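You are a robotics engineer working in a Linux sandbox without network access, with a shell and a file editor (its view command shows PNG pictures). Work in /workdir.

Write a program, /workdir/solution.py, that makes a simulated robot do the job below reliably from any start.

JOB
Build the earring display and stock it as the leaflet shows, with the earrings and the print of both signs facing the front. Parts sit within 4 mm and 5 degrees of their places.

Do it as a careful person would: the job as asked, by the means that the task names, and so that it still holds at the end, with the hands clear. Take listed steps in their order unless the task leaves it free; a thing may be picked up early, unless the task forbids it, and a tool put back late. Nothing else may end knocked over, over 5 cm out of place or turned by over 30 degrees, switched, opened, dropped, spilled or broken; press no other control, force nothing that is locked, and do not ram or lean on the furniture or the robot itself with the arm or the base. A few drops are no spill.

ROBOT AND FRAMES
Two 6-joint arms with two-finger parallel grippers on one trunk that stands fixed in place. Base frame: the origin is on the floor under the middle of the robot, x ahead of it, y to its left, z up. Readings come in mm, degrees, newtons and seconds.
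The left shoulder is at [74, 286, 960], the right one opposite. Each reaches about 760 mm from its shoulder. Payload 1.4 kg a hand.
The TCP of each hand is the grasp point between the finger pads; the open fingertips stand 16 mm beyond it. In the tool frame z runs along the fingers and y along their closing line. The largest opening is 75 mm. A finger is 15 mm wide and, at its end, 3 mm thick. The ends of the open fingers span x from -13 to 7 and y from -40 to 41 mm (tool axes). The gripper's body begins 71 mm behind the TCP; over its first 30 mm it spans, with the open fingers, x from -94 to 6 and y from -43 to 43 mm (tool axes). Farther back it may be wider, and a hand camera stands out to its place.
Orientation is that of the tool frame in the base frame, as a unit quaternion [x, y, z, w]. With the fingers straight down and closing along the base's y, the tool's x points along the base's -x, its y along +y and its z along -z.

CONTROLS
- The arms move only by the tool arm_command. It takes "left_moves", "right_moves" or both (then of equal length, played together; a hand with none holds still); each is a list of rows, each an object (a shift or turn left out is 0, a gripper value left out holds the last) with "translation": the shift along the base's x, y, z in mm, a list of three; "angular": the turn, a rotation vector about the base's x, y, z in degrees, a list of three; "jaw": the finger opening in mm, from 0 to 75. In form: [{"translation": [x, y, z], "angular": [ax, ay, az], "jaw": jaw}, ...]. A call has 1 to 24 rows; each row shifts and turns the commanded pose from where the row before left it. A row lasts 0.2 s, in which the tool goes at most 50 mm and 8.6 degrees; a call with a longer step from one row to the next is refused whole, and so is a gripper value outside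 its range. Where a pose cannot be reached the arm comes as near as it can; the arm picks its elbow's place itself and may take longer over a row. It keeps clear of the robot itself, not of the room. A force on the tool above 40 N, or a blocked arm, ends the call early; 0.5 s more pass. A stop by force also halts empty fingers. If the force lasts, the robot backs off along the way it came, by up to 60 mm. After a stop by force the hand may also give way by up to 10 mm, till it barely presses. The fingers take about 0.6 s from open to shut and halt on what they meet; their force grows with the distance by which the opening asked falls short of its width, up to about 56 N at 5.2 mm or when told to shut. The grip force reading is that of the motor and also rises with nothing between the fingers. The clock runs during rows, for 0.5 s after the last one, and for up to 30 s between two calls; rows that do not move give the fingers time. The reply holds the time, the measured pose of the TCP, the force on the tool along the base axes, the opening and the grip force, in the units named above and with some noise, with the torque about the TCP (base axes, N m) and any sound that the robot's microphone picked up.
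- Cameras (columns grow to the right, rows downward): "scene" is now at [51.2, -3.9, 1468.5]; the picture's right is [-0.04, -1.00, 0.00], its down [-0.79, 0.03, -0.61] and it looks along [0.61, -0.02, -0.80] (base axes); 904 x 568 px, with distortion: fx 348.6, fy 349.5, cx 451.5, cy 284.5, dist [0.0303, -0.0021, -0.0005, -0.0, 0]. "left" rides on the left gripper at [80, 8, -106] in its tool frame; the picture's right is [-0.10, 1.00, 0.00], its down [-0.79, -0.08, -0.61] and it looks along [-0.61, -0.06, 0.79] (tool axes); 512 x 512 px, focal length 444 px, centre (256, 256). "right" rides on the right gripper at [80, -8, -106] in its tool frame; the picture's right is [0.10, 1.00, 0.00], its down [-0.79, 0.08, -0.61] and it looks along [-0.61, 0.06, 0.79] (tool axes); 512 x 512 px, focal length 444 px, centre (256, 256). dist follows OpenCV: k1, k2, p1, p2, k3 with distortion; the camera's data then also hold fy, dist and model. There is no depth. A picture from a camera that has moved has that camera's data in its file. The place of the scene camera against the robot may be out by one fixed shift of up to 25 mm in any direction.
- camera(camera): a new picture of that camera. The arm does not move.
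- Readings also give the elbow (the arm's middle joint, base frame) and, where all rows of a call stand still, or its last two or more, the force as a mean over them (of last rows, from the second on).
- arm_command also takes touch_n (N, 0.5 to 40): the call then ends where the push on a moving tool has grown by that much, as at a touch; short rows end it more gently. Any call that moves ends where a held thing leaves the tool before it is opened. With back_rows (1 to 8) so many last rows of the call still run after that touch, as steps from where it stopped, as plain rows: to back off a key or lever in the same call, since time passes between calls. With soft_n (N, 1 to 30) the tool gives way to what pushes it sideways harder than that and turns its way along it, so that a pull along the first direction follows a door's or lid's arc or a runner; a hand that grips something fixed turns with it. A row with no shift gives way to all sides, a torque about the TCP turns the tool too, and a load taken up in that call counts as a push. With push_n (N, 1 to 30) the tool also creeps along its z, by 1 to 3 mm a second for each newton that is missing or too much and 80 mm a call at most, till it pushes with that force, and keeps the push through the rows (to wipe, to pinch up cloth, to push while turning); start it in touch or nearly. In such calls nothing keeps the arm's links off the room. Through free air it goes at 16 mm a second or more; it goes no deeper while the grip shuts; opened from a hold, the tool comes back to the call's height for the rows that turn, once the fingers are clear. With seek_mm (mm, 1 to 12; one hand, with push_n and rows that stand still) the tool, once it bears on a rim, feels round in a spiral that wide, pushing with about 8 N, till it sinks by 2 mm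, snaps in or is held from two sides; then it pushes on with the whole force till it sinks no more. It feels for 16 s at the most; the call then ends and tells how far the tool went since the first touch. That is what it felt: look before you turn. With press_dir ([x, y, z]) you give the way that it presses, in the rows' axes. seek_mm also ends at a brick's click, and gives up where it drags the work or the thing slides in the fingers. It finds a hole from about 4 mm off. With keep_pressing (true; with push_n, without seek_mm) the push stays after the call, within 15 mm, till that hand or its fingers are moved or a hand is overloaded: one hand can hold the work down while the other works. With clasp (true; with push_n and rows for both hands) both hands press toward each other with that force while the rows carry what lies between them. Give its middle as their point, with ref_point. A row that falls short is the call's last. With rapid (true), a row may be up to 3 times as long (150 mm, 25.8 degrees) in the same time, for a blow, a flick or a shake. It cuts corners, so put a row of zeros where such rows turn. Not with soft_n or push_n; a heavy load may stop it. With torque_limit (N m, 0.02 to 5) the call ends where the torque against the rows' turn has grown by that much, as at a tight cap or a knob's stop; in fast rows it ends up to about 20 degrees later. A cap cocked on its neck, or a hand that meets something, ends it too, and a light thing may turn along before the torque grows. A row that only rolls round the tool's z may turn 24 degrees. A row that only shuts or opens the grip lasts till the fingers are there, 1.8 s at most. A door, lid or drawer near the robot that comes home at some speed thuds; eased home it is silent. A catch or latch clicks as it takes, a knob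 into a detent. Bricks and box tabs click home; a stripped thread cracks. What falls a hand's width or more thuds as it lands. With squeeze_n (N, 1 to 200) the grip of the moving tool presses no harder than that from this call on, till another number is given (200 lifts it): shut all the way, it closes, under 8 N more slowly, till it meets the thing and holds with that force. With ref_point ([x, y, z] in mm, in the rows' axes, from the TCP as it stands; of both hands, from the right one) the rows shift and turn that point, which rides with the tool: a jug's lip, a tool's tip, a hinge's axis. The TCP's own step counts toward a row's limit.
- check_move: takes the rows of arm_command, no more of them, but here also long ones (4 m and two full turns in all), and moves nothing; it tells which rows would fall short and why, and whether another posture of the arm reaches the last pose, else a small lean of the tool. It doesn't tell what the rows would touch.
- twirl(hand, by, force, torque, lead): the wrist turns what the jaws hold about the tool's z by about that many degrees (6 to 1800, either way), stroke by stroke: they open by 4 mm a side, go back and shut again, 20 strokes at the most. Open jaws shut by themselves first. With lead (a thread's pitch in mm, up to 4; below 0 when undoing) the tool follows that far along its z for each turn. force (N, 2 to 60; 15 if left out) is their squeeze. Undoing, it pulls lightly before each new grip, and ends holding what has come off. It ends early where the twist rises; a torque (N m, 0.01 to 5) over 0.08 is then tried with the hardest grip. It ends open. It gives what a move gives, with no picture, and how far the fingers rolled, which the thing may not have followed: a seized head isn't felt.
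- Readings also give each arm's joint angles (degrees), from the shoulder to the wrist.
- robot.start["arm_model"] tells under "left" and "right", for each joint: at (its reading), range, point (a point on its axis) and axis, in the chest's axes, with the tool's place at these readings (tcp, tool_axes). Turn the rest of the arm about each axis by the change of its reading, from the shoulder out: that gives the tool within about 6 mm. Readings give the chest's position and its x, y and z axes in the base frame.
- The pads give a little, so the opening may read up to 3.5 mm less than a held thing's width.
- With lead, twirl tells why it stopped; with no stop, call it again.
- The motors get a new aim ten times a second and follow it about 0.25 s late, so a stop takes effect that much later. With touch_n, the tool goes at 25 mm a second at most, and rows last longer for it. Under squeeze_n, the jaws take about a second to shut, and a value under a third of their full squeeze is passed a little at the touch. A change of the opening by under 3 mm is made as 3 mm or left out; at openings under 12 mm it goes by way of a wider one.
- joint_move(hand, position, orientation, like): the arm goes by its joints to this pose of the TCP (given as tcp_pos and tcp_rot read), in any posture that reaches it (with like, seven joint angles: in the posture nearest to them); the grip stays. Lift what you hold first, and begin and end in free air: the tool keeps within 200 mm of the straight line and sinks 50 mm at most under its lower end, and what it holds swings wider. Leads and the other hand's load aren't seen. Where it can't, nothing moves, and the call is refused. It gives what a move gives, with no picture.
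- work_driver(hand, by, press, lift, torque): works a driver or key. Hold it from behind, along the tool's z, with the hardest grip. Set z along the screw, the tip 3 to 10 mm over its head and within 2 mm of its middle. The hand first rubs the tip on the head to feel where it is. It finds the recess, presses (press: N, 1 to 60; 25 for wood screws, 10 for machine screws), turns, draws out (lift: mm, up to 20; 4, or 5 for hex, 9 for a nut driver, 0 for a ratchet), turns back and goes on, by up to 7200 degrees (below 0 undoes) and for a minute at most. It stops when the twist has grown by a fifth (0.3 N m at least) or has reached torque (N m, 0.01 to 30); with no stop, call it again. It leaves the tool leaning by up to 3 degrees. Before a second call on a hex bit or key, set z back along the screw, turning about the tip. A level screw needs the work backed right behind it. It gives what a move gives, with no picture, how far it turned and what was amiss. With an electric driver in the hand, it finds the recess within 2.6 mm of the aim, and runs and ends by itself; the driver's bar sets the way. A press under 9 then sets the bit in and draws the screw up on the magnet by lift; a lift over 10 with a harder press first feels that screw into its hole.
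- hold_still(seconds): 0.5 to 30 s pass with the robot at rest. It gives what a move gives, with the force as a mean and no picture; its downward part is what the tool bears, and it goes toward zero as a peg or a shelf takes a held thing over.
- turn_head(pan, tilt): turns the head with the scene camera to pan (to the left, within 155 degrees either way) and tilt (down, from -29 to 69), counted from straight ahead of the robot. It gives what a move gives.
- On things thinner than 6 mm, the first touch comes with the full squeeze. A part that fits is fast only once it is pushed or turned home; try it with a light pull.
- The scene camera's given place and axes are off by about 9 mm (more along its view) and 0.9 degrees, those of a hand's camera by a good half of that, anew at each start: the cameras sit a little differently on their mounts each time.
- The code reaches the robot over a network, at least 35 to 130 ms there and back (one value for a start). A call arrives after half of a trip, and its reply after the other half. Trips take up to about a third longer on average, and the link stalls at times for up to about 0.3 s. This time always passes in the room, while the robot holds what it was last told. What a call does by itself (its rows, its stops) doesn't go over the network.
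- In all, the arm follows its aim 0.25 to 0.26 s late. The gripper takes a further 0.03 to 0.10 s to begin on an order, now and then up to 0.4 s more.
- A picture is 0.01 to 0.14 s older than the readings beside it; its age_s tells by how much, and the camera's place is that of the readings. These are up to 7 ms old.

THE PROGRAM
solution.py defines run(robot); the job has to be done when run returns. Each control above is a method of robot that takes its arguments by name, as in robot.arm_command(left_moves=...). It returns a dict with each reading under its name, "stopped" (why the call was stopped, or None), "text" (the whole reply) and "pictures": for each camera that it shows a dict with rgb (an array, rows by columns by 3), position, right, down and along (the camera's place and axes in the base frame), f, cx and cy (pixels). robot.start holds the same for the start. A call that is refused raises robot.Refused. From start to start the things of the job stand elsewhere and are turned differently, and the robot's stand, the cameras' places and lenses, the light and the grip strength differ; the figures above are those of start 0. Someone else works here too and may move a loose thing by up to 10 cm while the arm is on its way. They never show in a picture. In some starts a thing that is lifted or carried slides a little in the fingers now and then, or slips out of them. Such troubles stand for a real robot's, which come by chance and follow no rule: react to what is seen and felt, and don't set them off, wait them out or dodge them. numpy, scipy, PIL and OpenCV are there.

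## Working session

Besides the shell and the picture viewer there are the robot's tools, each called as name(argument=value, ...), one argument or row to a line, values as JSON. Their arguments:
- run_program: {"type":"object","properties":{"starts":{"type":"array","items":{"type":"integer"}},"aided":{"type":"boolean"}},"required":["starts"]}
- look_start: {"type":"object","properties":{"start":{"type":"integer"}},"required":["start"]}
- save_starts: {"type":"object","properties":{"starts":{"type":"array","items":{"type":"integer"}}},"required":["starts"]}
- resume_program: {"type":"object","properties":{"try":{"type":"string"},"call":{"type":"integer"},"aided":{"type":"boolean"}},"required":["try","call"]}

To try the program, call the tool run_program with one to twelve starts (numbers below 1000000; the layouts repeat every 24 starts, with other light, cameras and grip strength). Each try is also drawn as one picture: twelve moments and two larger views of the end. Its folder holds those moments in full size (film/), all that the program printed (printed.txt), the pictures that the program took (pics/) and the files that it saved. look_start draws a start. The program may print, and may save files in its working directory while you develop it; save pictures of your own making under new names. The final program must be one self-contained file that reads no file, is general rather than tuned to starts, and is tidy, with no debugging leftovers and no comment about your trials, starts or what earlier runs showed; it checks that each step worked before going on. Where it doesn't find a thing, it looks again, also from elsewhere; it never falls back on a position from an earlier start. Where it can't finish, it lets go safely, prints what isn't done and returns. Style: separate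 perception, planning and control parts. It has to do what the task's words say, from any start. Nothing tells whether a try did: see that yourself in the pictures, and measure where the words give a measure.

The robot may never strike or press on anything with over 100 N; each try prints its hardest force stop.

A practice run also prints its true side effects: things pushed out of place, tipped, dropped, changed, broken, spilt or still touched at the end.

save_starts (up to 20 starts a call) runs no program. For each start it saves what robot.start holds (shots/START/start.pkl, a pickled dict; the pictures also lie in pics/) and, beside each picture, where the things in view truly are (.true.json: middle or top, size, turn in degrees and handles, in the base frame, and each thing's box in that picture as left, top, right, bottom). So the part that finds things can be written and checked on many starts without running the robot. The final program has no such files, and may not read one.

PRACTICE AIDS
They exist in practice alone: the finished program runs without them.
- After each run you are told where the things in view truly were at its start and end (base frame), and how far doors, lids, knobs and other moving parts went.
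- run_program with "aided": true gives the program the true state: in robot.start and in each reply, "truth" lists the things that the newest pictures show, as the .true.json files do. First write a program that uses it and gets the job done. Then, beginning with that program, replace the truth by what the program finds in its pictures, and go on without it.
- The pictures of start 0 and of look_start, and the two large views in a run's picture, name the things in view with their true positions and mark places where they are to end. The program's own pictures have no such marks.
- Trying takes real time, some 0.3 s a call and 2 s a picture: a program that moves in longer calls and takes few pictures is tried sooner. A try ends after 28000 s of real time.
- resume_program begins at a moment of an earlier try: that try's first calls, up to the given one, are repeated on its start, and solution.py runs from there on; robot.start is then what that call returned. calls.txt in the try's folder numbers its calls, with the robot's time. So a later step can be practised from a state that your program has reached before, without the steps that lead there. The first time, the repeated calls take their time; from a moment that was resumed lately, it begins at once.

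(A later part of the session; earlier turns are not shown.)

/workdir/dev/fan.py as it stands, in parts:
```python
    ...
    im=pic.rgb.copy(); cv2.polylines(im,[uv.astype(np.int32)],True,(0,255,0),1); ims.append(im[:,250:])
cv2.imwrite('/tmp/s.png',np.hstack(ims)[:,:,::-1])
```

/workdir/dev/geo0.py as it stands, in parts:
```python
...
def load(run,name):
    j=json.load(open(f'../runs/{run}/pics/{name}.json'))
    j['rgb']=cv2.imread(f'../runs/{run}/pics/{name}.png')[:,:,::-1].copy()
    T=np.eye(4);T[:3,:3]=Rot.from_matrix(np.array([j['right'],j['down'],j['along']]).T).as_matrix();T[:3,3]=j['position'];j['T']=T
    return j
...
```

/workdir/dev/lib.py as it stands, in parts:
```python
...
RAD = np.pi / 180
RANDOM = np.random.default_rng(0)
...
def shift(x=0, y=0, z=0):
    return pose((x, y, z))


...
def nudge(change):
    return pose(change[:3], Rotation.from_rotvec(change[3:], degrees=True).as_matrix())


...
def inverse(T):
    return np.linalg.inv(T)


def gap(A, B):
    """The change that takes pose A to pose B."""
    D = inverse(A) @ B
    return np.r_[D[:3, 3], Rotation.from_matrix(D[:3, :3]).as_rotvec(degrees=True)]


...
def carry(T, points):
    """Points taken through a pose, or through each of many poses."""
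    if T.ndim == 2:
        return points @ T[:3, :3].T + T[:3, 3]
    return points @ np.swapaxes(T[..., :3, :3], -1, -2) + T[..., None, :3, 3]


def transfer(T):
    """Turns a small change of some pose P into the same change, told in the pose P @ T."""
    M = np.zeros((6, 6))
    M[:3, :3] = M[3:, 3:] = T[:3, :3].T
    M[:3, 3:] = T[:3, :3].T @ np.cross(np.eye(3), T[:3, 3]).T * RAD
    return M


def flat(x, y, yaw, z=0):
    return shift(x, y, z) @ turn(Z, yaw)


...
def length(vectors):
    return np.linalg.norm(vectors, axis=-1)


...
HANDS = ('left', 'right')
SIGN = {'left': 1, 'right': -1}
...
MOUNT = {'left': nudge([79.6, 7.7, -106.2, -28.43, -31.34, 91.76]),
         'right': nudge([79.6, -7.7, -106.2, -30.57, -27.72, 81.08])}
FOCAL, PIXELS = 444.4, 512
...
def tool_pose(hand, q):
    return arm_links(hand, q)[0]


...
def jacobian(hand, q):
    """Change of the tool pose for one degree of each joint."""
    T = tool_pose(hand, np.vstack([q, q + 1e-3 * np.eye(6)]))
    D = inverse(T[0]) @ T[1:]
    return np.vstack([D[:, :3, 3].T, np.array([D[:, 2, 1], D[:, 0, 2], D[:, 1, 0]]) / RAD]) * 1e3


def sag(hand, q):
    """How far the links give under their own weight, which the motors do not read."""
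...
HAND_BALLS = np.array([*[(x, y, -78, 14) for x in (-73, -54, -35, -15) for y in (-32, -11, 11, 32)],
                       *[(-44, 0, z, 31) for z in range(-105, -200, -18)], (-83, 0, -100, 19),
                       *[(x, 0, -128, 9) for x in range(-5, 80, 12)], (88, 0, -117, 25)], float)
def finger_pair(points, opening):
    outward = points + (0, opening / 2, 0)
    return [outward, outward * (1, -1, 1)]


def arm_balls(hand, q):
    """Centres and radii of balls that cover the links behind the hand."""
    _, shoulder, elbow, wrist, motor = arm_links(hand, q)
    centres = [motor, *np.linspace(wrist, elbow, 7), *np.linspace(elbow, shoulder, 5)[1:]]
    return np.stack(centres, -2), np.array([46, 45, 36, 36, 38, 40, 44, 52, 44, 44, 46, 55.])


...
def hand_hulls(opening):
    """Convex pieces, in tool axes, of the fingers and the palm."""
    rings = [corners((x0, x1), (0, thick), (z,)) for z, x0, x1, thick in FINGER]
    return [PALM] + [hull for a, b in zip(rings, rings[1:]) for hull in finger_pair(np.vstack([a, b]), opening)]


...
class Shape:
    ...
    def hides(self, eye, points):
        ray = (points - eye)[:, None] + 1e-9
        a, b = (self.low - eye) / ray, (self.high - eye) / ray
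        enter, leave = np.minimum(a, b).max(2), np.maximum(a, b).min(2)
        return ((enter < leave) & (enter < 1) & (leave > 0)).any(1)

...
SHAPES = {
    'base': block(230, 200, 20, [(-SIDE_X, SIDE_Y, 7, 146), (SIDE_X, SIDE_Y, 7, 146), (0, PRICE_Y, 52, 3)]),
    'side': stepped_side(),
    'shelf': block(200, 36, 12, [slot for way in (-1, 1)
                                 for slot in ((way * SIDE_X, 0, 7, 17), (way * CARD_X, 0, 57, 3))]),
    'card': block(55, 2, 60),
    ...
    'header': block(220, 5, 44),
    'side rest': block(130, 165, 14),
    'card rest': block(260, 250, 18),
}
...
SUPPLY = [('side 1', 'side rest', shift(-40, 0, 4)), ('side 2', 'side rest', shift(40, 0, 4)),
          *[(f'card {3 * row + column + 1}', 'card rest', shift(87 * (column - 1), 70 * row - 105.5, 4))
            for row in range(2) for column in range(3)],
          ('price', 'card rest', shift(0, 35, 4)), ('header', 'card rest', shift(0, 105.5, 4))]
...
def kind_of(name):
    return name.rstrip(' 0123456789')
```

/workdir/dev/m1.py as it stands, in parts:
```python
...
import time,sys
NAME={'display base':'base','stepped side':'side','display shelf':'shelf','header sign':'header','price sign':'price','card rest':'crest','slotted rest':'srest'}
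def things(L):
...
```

```bash
cd /workdir/dev/src
cat > c_belief.py <<'E'
# ======================================================================================
# Perception: what is believed about the robot and the things
# ======================================================================================

JOINT_OFFSET_SPREAD = np.array([.9, .9, 1.4, 2.2, 1.8, 2.3])
TOOL_SPREAD = np.array([1.3, 1.3, 1.3, .25, .25, .25])
MOUNT_SPREAD = np.array([4, 4, 4, .3, .3, .3])
BACKLASH = np.array([.14, 0, 0, 0, .05, .05])
BENCH_HEIGHT, BENCH_SPREAD = 740., 6.


def lying(place, yaw):
    """Spread of a thing that lies flat on the table."""
    return np.array([place, place, .03, .01, .01, yaw])


class Belief:
    """A tree of poses with one joint Gaussian error (an extended Kalman filter).

    The six numbers of '<hand> arm' are the offsets of its joint readings.  '<hand>' is the
    tool, whose own small error fades as the arm moves, and '<hand> camera' rides on it.
    """

    def __init__(self):
        self.parent, self.local, self.rows = {}, {}, {}
        self.cov = np.zeros((0, 0))
        self.read, self.offset, self.lost_motion, self.opening = {}, {}, {}, {}
        self.put('table', None, shift(z=BENCH_HEIGHT), [0, 0, BENCH_SPREAD, 0, 0, 0])
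        for hand in HANDS:
            self.offset[hand], self.lost_motion[hand] = np.zeros(6), np.zeros(6)
            self.put(f'{hand} arm', None, np.eye(4), JOINT_OFFSET_SPREAD)
            self.put(hand, f'{hand} arm', np.eye(4), TOOL_SPREAD)
            self.put(f'{hand} camera', hand, MOUNT[hand], MOUNT_SPREAD)

    def copy(self):
        twin = object.__new__(Belief)
        twin.__dict__ = {key: value.copy() for key, value in self.__dict__.items()}
        return twin

    def adopt(self, other):
        self.__dict__ = other.__dict__

    def things(self):
        return [name for name in self.parent if kind_of(name) in SHAPES]

    def riders(self, name):
        """Everything that stands in, or is held by, the named thing or hand."""
        direct = [other for other in self.things() if self.parent[other] == name]
        return direct + [rider for other in direct for rider in self.riders(other)]

    def true_joints(self, hand):
        q = self.read[hand]
        return q + self.offset[hand] + sag(hand, q) + self.lost_motion[hand]

    def as_read(self, hand, q):
        return q - self.offset[hand] - sag(hand, q)

    def world(self, name):
        if name.endswith(' arm'):
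            return tool_pose(name[:-4], self.true_joints(name[:-4]))
        parent = self.parent[name]
        return self.world(parent) @ self.local[name] if parent else self.local[name]

    def relative(self, name, frame):
        return inverse(self.world(frame)) @ self.world(name)

    def sensitivity(self, name, frame=None):
        """How the pose, absolute or against a frame, changes with the whole state."""
        if frame:
            return self.sensitivity(name) - transfer(self.relative(name, frame)) @ self.sensitivity(frame)
        parent = self.parent[name]
        J = transfer(self.local[name]) @ self.sensitivity(parent) if parent else np.zeros((6, len(self.cov)))
        J[:, self.rows[name]] = jacobian(name[:-4], self.true_joints(name[:-4])) if name.endswith(' arm') \
            else np.eye(6)
        return J

    def spread(self, name, frame=None):
        J = self.sensitivity(name, frame)
        return np.sqrt(np.einsum('ij,jk,ik->i', J, self.cov, J).clip(0))

    def put(self, name, parent, local, spread):
        """Sets a pose afresh, forgetting what was known of it."""
        if name not in self.rows:
            self.rows[name] = slice(len(self.cov), len(self.cov) + 6)
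            self.cov = np.pad(self.cov, (0, 6))
        self.parent[name], self.local[name] = parent, local
        self.cov[self.rows[name]] = self.cov[:, self.rows[name]] = 0
        self.loosen(name, spread)

    def loosen(self, name, spread):
        self.cov[self.rows[name], self.rows[name]] += np.diag(np.square(spread))

    def hand_over(self, name, parent):
        """Hangs a thing on another parent without moving it."""
        F = np.eye(len(self.cov))
        F[self.rows[name]] = self.sensitivity(name, parent)
        self.local[name], self.parent[name] = self.relative(name, parent), parent
        self.cov = F @ self.cov @ F.T

    def set_joints(self, hand, q):
        step = q - self.read.get(hand, q)
        self.read[hand] = q
        self.lost_motion[hand] = np.clip(self.lost_motion[hand] - step, -BACKLASH, BACKLASH)
        moved = max(0, length(step) - .1)
        keep = np.exp(-moved / 40 - .03 * min(moved, 1))
        self.local[hand] = nudge(keep * gap(np.eye(4), self.local[hand]))
        self.cov[self.rows[hand]] *= keep
        self.cov[:, self.rows[hand]] *= keep
        self.loosen(hand, TOOL_SPREAD * np.sqrt(1 - keep ** 2))

    def changed(self, change):
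        twin = self.copy()
        for name, rows in self.rows.items():
            if name.endswith(' arm'):
                twin.offset[name[:-4]] = self.offset[name[:-4]] + change[rows]
            elif np.abs(change[rows]).max() > 1e-6:
                twin.local[name] = self.local[name] @ nudge(change[rows])
        return twin

    def cov_root(self):
        values, vectors = np.linalg.eigh(self.cov)
        return (vectors * np.sqrt(values.clip(0)))[:, values > 1e-7]

    def impose(self, name, frame, local, spread):
        """Takes in that a thing has this pose against a frame, within the spread."""
        J = self.sensitivity(name, frame)
        gain = self.cov @ J.T @ inverse(J @ self.cov @ J.T + np.diag(np.square(spread)))
        self.adopt(self.changed(gain @ gap(self.relative(name, frame), local)))
        self.cov = self.cov - gain @ J @ self.cov
E
cat > d_vision.py <<'E'
# ======================================================================================
# Perception: fitting the models' edges to a picture
# ======================================================================================

class View:
    """What a camera takes in from where it is believed to be; the picture may be still to come."""

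    def __init__(self, belief, camera, rgb=None, focal=FOCAL, centre=(255.5, 255.5), size=(PIXELS, PIXELS)):
        self.camera, self.frame = camera, f'{camera} camera'
        self.focal, self.centre, self.size = focal, np.array(centre), np.array(size)
        self.image = None if rgb is None else cv2.GaussianBlur(rgb.astype(np.float32), (0, 0), .6)
        self.mask = self.robot_mask(belief)

    def project(self, points):
        return points[..., :2] / np.maximum(points[..., 2:], 4) * self.focal + self.centre

    def robot_mask(self, belief):
        """Where the robot's own arms are in the way."""
        mask = np.zeros(self.size[::-1], np.uint8)
        for hand in HANDS:
            to_camera = belief.relative(hand, self.frame)
            doubt = belief.spread(hand, self.frame)[:3].max()
            for hull in hand_hulls(belief.opening[hand]):
                points = carry(to_camera, hull)
                if points[:, 2].min() > 0 or hand == self.camera:
                    outline = cv2.convexHull(self.project(points).astype(np.int32))
                    margin = 4 + min(25, 1.5 * doubt * self.focal / max(points[:, 2].mean(), 60))
                    cv2.fillConvexPoly(mask, outline, 1)
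                    cv2.polylines(mask, [outline], True, 1, int(2 * margin))
            if hand != self.camera:
                links, radii = arm_balls(hand, belief.true_joints(hand))
                centres = np.vstack([carry(to_camera, HAND_BALLS[:, :3]), carry(inverse(belief.world(self.frame)), links)])
                for centre, radius in zip(centres, np.r_[HAND_BALLS[:, 3], radii] + min(doubt, 15)):
                    if centre[2] > radius:
                        cv2.circle(mask, self.project(centre).astype(int), int(radius * self.focal / centre[2]), 1, -1)
        return mask > 0

    def shows(self, points):
        pixels = self.project(points)
        inside = (points[:, 2] > 20) & (pixels > 4).all(1) & (pixels < self.size - 5).all(1)
        inside[inside] = ~self.mask[tuple(pixels[inside, ::-1].astype(int).T)]
        return inside


class Dots:
    """Dots on model edges as a view should show them, and how each moves across its edge with the state."""

    def __init__(self, view, pieces):
        """A piece: owner, pose in the camera, its sensitivity, points, tangents, ways to the bright side, edges."""
        columns = []
        for number, (owner, T, sensitivity, points, tangents, bright, edges) in enumerate(pieces):
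            seen = carry(T, points)
            pixels = view.project(seen)
            along = view.project(carry(T, points + .1 * tangents)) - pixels
            normal = along[:, ::-1] * (-1, 1) / length(along)[:, None]
            polarity = np.sign(((view.project(carry(T, points + .1 * bright)) - pixels) * normal).sum(1))
            depth = seen[:, 2:]
            by_shift = np.c_[normal, -(normal * seen[:, :2]).sum(1, keepdims=True) / depth] * view.focal / depth @ T[:3, :3]
            by_state = np.c_[by_shift, np.cross(points, by_shift) * RAD] @ sensitivity
            columns.append((np.full(len(points), owner), pixels, normal, polarity, by_state, depth[:, 0],
                            edges + 1000 * number))
        self.owner, self.pixels, self.normal, self.polarity, self.by_state, depth, edges = \
            (np.concatenate(column) for column in zip(*columns))
        _, self.edge, counts = np.unique(edges, return_inverse=True, return_counts=True)
        self.fellows = counts[self.edge]
        self.weight = 1 / (.35 ** 2 + (.1 * view.focal / depth) ** 2) / np.maximum(1, self.fellows / 3)


def dots_of_things(belief, view, names):
    to_things = {name: belief.relative(view.frame, name) for name in belief.things()}
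    pieces = []
    for name in names:
        shape, T = SHAPES[kind_of(name)], inverse(to_things[name])
        to_eye = to_things[name][:3, 3] - shape.points
        to_eye /= length(to_eye)[:, None]
        facing, other_facing = (to_eye * shape.face).sum(1), (to_eye * shape.other_face).sum(1)
        crease = (facing > 0) & (other_facing > 0)
        on_top = shape.face[:, 2] > .5
        chosen = np.flatnonzero((np.maximum(facing, other_facing) > .03) & (on_top | ~crease)
                                & (np.abs((to_eye * shape.tangent).sum(1)) < .97)
                                & view.shows(carry(T, shape.points)))
        for other, to_other in to_things.items():
            lifted = shape.points[chosen] + .2 * (shape.face[chosen] + shape.other_face[chosen])
            hidden = SHAPES[kind_of(other)].hides(to_other[:3, 3], carry(to_other @ T, lifted))
            chosen = chosen[~hidden | (other == 'table') & (belief.parent[name] == 'table')]
        shaded = (facing > 0) & on_top & (crease | shape.rim)
        pieces.append((name, T, belief.sensitivity(name, view.frame), shape.points[chosen], shape.tangent[chosen],
                       -(shape.other_face * shaded[:, None])[chosen], shape.edge[chosen]))
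    return Dots(view, pieces)


FINGER_OUTLINE = np.array([[6.8, 25.2, -55.4], [6.6, 7.5, -12.6], [6.5, 2.65, 15], [5.6, .2, 15],
                           [-5.4, -.2, 13.7], [-32.4, .9, -16]])


def dots_of_fingers(belief, view):
    """The outline of the camera's own dark fingers against the table."""
    hand, pieces = view.camera, []
    edges = np.repeat(np.arange(5), (14, 10, 2, 3, 14))
    along = np.concatenate([np.linspace(0, 1, count + 2)[1:-1] for count in np.bincount(edges)])
    T = belief.relative(hand, view.frame)
    for outline, way in zip(finger_pair(FINGER_OUTLINE, belief.opening[hand]), (1, -1)):
        tangents = np.diff(outline, axis=0)[edges]
        points = outline[edges] + along[:, None] * tangents
        tangents /= length(tangents)[:, None]
        outward = way * np.cross(points - inverse(T)[:3, 3], tangents)
        chosen = (np.abs(view.project(carry(T, points)) - view.centre) < view.size / 2 - 5).all(1)
        pieces.append((hand, T, belief.sensitivity(hand, view.frame), points[chosen], tangents[chosen],
                       (outward / length(outward)[:, None])[chosen], edges[chosen]))
    return Dots(view, pieces)


def edge_peaks(view, spots, reach):
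    """The strongest picture edges along each dot's normal: offsets in pixels and strengths from 0 to 1."""
    steps = np.arange(-reach - 1, reach + 1.01, .5)
    line = spots.pixels[:, None] + spots.normal[:, None] * steps[:, None]
    aside = (spots.normal[:, ::-1] * (-1, 1))[:, None]
    profile = np.mean([cv2.remap(view.image, (line + k * aside).astype(np.float32), None, cv2.INTER_LINEAR,
                                 borderMode=cv2.BORDER_REPLICATE) for k in (-2, -.7, .7, 2)], axis=0)
    rise, colour = profile[:, 2:] - profile[:, :-2], profile[:, 1:-1]
    light, light_rise = colour.mean(2), rise.mean(2)
    hue_rise = rise - colour * (light_rise / (light + 1))[..., None]
    slope = np.sqrt(light_rise ** 2 + 2 * (hue_rise ** 2).sum(2))
    before, here, after = slope[:, :-2], slope[:, 1:-1], slope[:, 2:]
    peak = (here >= after) & (here > before) & (light_rise[:, 1:-1] * spots.polarity[:, None] >= 0)
    clearness = (here / (light[:, 1:-1] + 40)) ** 2
    strength = peak * clearness / (clearness + .045 ** 2)
    offset = steps[2:-2] + peak * .25 * (after - before) / np.maximum(2 * here - after - before, 1e-6)
    # The camera's tone curve draws an edge toward its dark side.
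    contrast = np.pad((light[:, 4:] - light[:, :-4]) / (light[:, 4:] + light[:, :-4] + 20), ((0, 0), (1, 1)), 'edge')
    offset += .31 * contrast + .12 * np.tanh(10 * contrast)
    best = np.argsort(-strength, axis=1)[:, :3 + reach // 8]
    return np.take_along_axis(offset, best, 1), np.take_along_axis(strength, best, 1)


def search_shift(moves, offset, strength, reach, start, scale):
    """Cross-entropy search over the main unknowns for the change that puts most dots on picture edges."""
    some = RANDOM.permutation(len(moves))[:300]
    moves, offset, strength = moves[some], offset[some], strength[some]
    _, sizes, ways = np.linalg.svd(moves, full_matrices=False)
    ways = ways[:np.clip((sizes * scale > .5 * np.sqrt(len(moves))).sum(), 1, 7)]
    moves, start = moves @ ways.T, ways @ start
    grid = np.arange(-reach - 4, reach + 4.1, .5)
    mean, cov, best = np.zeros(len(ways)), np.eye(len(ways)) * scale ** 2, np.zeros(len(ways))
    for generation in range(12):
        trials = RANDOM.multivariate_normal(mean, cov, 400 if generation else 2000)
        trials[0] = best
        blur = max(.7, (.3 if generation else .2) * np.sqrt(((moves @ cov) * moves).sum(1).mean()))
        table = (strength[..., None] * np.exp(-.5 * ((grid - offset[..., None]) / blur) ** 2)).max(1)
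        cells = np.rint((trials @ moves.T - grid[0]) * 2).astype(int).clip(0, len(grid) - 1)
        merit = table[np.arange(len(moves)), cells].mean(1) - .003 * ((trials + start) ** 2).sum(1)
        elite = trials[np.argsort(-merit)[:30]]
        best, mean, cov = elite[0], elite.mean(0), .8 * np.atleast_2d(np.cov(elite.T)) + .2 * cov
        if blur < .75:
            break
    return best @ ways


class Fit:
    """The belief corrected by one picture, and for each thing how many of its dots lie on picture edges."""

    def __init__(self, belief, view, dots_in):
        self.belief, self.found, self.expected, self.surprise = belief, {}, {}, 0
        root = belief.cov_root()
        state, trial = np.zeros(root.shape[1]), belief
        doubt = None
        for last in (False, False, True):
            spots = dots_in(trial)
            if len(spots.owner) < 6:
                return
            moves = spots.by_state @ root
            wander = np.sqrt((moves ** 2).sum(1).mean())
            doubt = wander if doubt is None else 0 if last else .15 * doubt
            reach = int(np.clip(3 + 3 * doubt, 4, 120))
            offset, strength = edge_peaks(view, spots, reach)
            step = search_shift(moves, offset, strength, reach, state, doubt / wander) if doubt > .8 else 0 * state
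            for blur in (1.5, 1, .7, .7):
                miss = offset - (moves @ step)[:, None]
                trust = strength * np.exp(-.5 * (miss / blur) ** 2)
                miss, trust = miss[np.arange(len(miss)), trust.argmax(1)], trust.max(1)
                # An edge that shows only here and there is more likely chance.
                weight = spots.weight * trust * np.minimum(1, 2 * np.bincount(spots.edge, trust)[spots.edge] / spots.fellows)
                information = moves.T * weight @ moves + np.eye(len(state))
                step = step + np.linalg.solve(information, moves.T @ (weight * miss) - state - step)
            state = state + step
            trial = belief.changed(root @ state)
        trial.cov = root @ np.linalg.solve(information, root.T)
        self.belief, self.spots, self.trust, self.surprise = trial, spots, trust, length(state)
        for name in set(spots.owner):
            self.found[name], self.expected[name] = trust[spots.owner == name].sum(), (spots.owner == name).sum()

    def share(self, name=None):
        """The part of the expected dots that was found, of one thing or of all."""
        names = [name] if name else self.found
        return sum(self.found.get(n, 0) for n in names) / (4 + sum(self.expected.get(n, 0) for n in names))


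def best_fit(belief, view, names, tries=1, enough=.6):
    best = None
    for _ in range(tries):
        fit = Fit(belief, view, lambda trial: dots_of_things(trial, view, names))
        if best is None or fit.share() > best.share():
            best = fit
        if best.share() > enough:
            break
    return best
E
sed -i "s/chosen = chosen\[~hidden | (other == 'table') & (belief.parent\[name\] == 'table')\]/chosen = chosen[~hidden]/" d_vision.py
cd ..; cat > dv.py <<'E'
# development helpers (not part of the program)
import pickle,sys,time,os
np.set_printoptions(precision=2,suppress=True,linewidth=200)
TRUE_NAME={'display base':'base','stepped side':'side','display shelf':'shelf','header sign':'header','price sign':'price','card rest':'card rest','slotted rest':'side rest'}
def truth_list(T):
    T=T['things'] if isinstance(T,dict) else T
    return [('card' if 'earring card' in t['name'] else TRUE_NAME[t['name']],t) for t in T if 'earring card' in t['name'] or t['name'] in TRUE_NAME]
def from_truth(belief,T,noise=0,spread=(5,1.5)):
    L=truth_list(T); P=lambda t:flat(*t['centre'][:2],t['yaw']); of=lambda k:[t for a,t in L if a==k]
    nz=lambda:nudge(RANDOM.normal(0,1,6)*[1,1,0,0,0,.2]*noise)
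    for t in of('base'): belief.put('base','table',P(t)@nz(),lying(*spread))
    for i,t in enumerate(of('shelf')): belief.put('shelf %d'%(i+1),'table',P(t)@nz(),lying(*spread))
    s=of('side')
    if len(s)==2: belief.put('side rest','table',flat(*np.mean([t['centre'][:2] for t in s],0),s[0]['yaw'])@nz(),lying(*spread))
    for t in of('header'):
        c=of('card'); belief.put('card rest','table',flat(*np.mean([k['centre'][:2] for k in c],0),t['yaw'])@shift(0,70.5)@nz(),lying(*spread))
    for n,r,l in SUPPLY:
        if r in belief.parent: belief.put(n,r,l,[.3,.6,.1,.1,.6,.2] if kind_of(n)=='side' else [.6,.3,.1,1.5,.1,.4])
def draw_fit(view,fits,k=1.5,text=''):
    im=cv2.resize(view.image.clip(0,255).astype(np.uint8),None,fx=k,fy=k,interpolation=cv2.INTER_CUBIC)
    m=cv2.resize(view.mask.astype(np.uint8),im.shape[1::-1]); cv2.drawContours(im,cv2.findContours(m,cv2.RETR_LIST,cv2.CHAIN_APPROX_SIMPLE)[0],-1,(80,80,255),1)
    for f in fits:
        if not f.found: continue
        for u,t in zip(f.spots.pixels,f.trust): cv2.circle(im,tuple(((u+.5)*k-.5).round().astype(int)),1,(0,255,0) if t>.3 else (255,0,0),-1 if k>1.9 else 0)
    if view.camera!='scene': im=im[::-1,::-1].copy()
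    for i,t in enumerate(text.split('\n')): cv2.putText(im,t,(4,14+14*i),0,.45,(255,255,0),1)
    return im
def save_sheet(ims,cols,out='/tmp/s.png'):
    h=max(i.shape[0] for i in ims); w=max(i.shape[1] for i in ims); ims=[np.pad(i,((0,h-i.shape[0]),(0,w-i.shape[1]),(0,0))) for i in ims]; ims+=[ims[0]*0]*(-len(ims)%cols)
    cv2.imwrite(out,np.vstack([np.hstack(ims[i:i+cols]) for i in range(0,len(ims),cols)])[:,:,::-1])
E
cat > build.py <<'E'
import sys,glob,os
d=os.path.dirname(os.path.abspath(__file__))
s='\n\n'.join(open(f).read() for f in sorted(glob.glob(d+'/src/*.py')))
open(d+'/lib.py','w').write(s+'\n\n'+open(d+'/dv.py').read())
if len(sys.argv)>1: open(d+'/../solution.py','w').write('\n\n'.join([s]+[open(d+'/'+f).read() for f in sys.argv[1:] if f!='final']))
E
cat > t1.py <<'E'
from lib import *
def rj(r,h):
    a=r[h+'_joint angles']; s=SIGN[h]; return np.array([-s*a[0],a[1],a[3],a[4],s*(a[5]-90),-s*a[6]])
MT=pickle.load(open('mounts.pkl','rb'))
for st in [int(a) for a in sys.argv[1:]]:
    L=pickle.load(open(f'../runs/006_start{st}/log.pkl','rb')); B=Belief(); ims=[]; last={}
    from_truth(B,[r for n,r,c in L if n.startswith('pic:scene')][0]['truth'],3)
    for h in HANDS:
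        B.read[h]=rj(L[0][1],h); B.opening[h]=75
    for h in HANDS:
        k=0
        for n,r,c in L:
            last.update(r)
            if n.startswith('pic:'+h) and last[h+'_opening']>20 and (k==0 or 'jaw' in n):
                k+=1; B.opening[h]=last[h+'_opening']; v=View(B,h,r['pictures'][h]['rgb']); f=Fit(B,v,lambda b:dots_of_fingers(b,v)); B=f.belief
                print(h,'mount %.2f'%f.share(),gap(MT[st,h],B.local[h+' camera']),B.spread(h+' camera',h))
    for n,r,c in L:
        for h in HANDS:
            if h+'_tcp_pos' in r: B.set_joints(h,rj(r,h)); B.opening[h]=r[h+'_opening']
            if n=='pic:%s:'%h:
                t=time.time(); v=View(B,h,r['pictures'][h]['rgb']); f=best_fit(B,v,B.things(),3); d=gap(B.world(h),f.belief.world(h)); B=f.belief
                print(h[0],'%.2f %d s%.1f t%.1f'%(f.share(),len(f.trust),f.surprise,time.time()-t),d.round(1),B.offset[h].round(1)); ims.append(draw_fit(v,[f],1))
    print(B.world('table')[2,3]); save_sheet(ims[::2],4)
E
python3 build.py; python3 t1.py 19 | tr -s ' '
```

```text
left mount 0.81 [ 0.3 0.08 -0.27 -0.01 -0.1 0.03] [0.51 0.33 0.17 0.14 0.19 0.07]
left mount 0.84 [-0.01 0.03 -0.17 -0.02 0.01 0.03] [0.34 0.23 0.13 0.1 0.13 0.05]
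left mount 0.80 [-0.16 -0.09 -0.19 -0.07 0.06 0.01] [0.25 0.2 0.13 0.08 0.1 0.05]
right mount 0.88 [-0.43 0.16 -0.05 0.08 0.13 -0.14] [0.5 0.32 0.16 0.14 0.19 0.07]
right mount 0.62 [ 0.02 0.16 -0.07 0.08 -0.04 -0.14] [0.36 0.25 0.13 0.11 0.14 0.06]
right mount 0.61 [ 0.11 0.12 -0.11 0.06 -0.06 -0.11] [0.26 0.21 0.13 0.09 0.1 0.05]
r 0.74 574 s2.2 t0.2 [-2.1 -2.2 -1. 0. -0.7 -3. ] [ 0. -0.2 -0. -0.2 -0.5 -2.9]
r 0.76 593 s3.3 t0.1 [ 1.2 0.3 -2.2 -0.2 -0.1 0.1] [ 0.1 -0.6 0.1 -0. -0.5 -2.9]
r 0.81 785 s2.5 t0.1 [-0.7 1.5 -0.2 -0.1 0. 0.1] [ 0.2 -0.6 0.1 0. -0.5 -2.6]
r 0.82 664 s3.2 t0.1 [-0.3 0.1 -0.8 0.1 -0.2 0.2] [ 0.2 -0.6 0.1 0. -0.5 -2.5]
r 0.83 516 s1.4 t0.1 [ 0.2 -0.2 -1.5 -0. -0.2 0.1] [ 0.2 -0.8 0.2 0. -0.5 -2.5]
r 0.62 632 s2.3 t0.1 [-0.2 -0.2 0.3 -0.1 0.2 -0. ] [ 0.2 -0.8 0.1 0.2 -0.4 -2.5]
r 0.73 617 s1.9 t0.1 [-0.5 -0.5 -0.4 -0.1 -0.2 -0.1] [ 0.2 -0.9 0.2 0.1 -0.5 -2.6]
r 0.67 587 s2.4 t0.1 [ 0.9 0.1 0.8 0.1 0.1 -0.4] [ 0.2 -0.8 0.1 0.1 -0.5 -2.7]
r 0.67 721 s4.6 t0.1 [-0.3 -2.5 0.3 -0.2 -0.1 -0.2] [ 0. -0.8 0.2 0.1 -0.4 -3. ]
r 0.73 579 s3.4 t0.1 [-0.1 -0.1 -0.6 -0.4 -0.2 -0. ] [-0. -0.7 0.2 0. -0.3 -3.1]
r 0.53 713 s2.6 t0.2 [ 0.7 -0.6 -0.4 -0.1 -0.2 -0.1] [-0. -0.7 0.2 0. -0.3 -3.1]
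r 0.54 763 s6.0 t0.2 [-1.4 -1.5 -1. -0.4 0.4 -0.2] [ 0.1 -0.6 0.2 -0.1 -0.3 -3.2]
l 0.65 619 s3.3 t0.1 [ 0.8 -3.6 -4.1 1.4 0.5 -2.6] [ 0.2 -1. 0.9 -0.9 -1.1 -2.3]
l 0.69 498 s2.7 t0.1 [-1.3 0.3 -0.7 0.2 -0.2 -0.2] [ 0.2 -1. 0.8 -0.8 -1.1 -2.3]
l 0.61 650 s2.8 t0.1 [ 0.2 -1.1 0.3 0.4 -0.3 -0.3] [ 0.3 -1.1 0.9 -1. -1.3 -2.4]
l 0.65 475 s2.4 t0.1 [ 0.2 -0.8 0.2 0.2 0.2 -0. ] [ 0.3 -0.9 0.7 -1. -1.4 -2.3]
l 0.76 513 s1.4 t0.1 [ 0.4 -0.5 -0.2 0.1 -0. -0.1] [ 0.3 -0.9 0.7 -1. -1.4 -2.3]
l 0.62 658 s2.9 t0.1 [-1.2 1.5 -0.4 -0.1 -0.2 0.2] [ 0.3 -0.9 0.6 -1. -1.4 -2.2]
l 0.70 621 s2.1 t0.1 [ 1.1 -0.3 -0.9 0.1 -0.2 -0. ] [ 0.3 -0.9 0.6 -1. -1.3 -2.2]
l 0.67 646 s2.1 t0.1 [ 0.1 -1.6 -0.7 0.1 0.2 -0. ] [ 0.3 -0.9 0.5 -0.9 -1.3 -2.2]
l 0.59 711 s6.4 t0.2 [ 1.1 1.3 -0.1 0.3 -0.3 0.1] [ 0.3 -0.8 0.6 -1. -1.4 -2.2]
l 0.49 753 s4.0 t0.2 [-1. 0.6 -1.4 0.3 0.4 0. ] [ 0.3 -0.8 0.6 -1.1 -1.4 -2.1]
l 0.58 565 s2.6 t0.2 [ 2.9 -0.4 0.9 -0.2 -0. 0.1] [ 0.3 -0.7 0.5 -1.1 -1.4 -2.1]
l 0.58 1017 s3.8 t0.3 [-0.4 -0.4 -2. 0.3 -0.1 -0.2] [ 0.3 -0.6 0.4 -1.1 -1.5 -2.1]
l 0.55 873 s2.3 t0.2 [-0.4 -0.4 -0.3 0.1 -0.4 -0.1] [ 0.3 -0.6 0.4 -1.1 -1.5 -2.1]
739.4124909602
```

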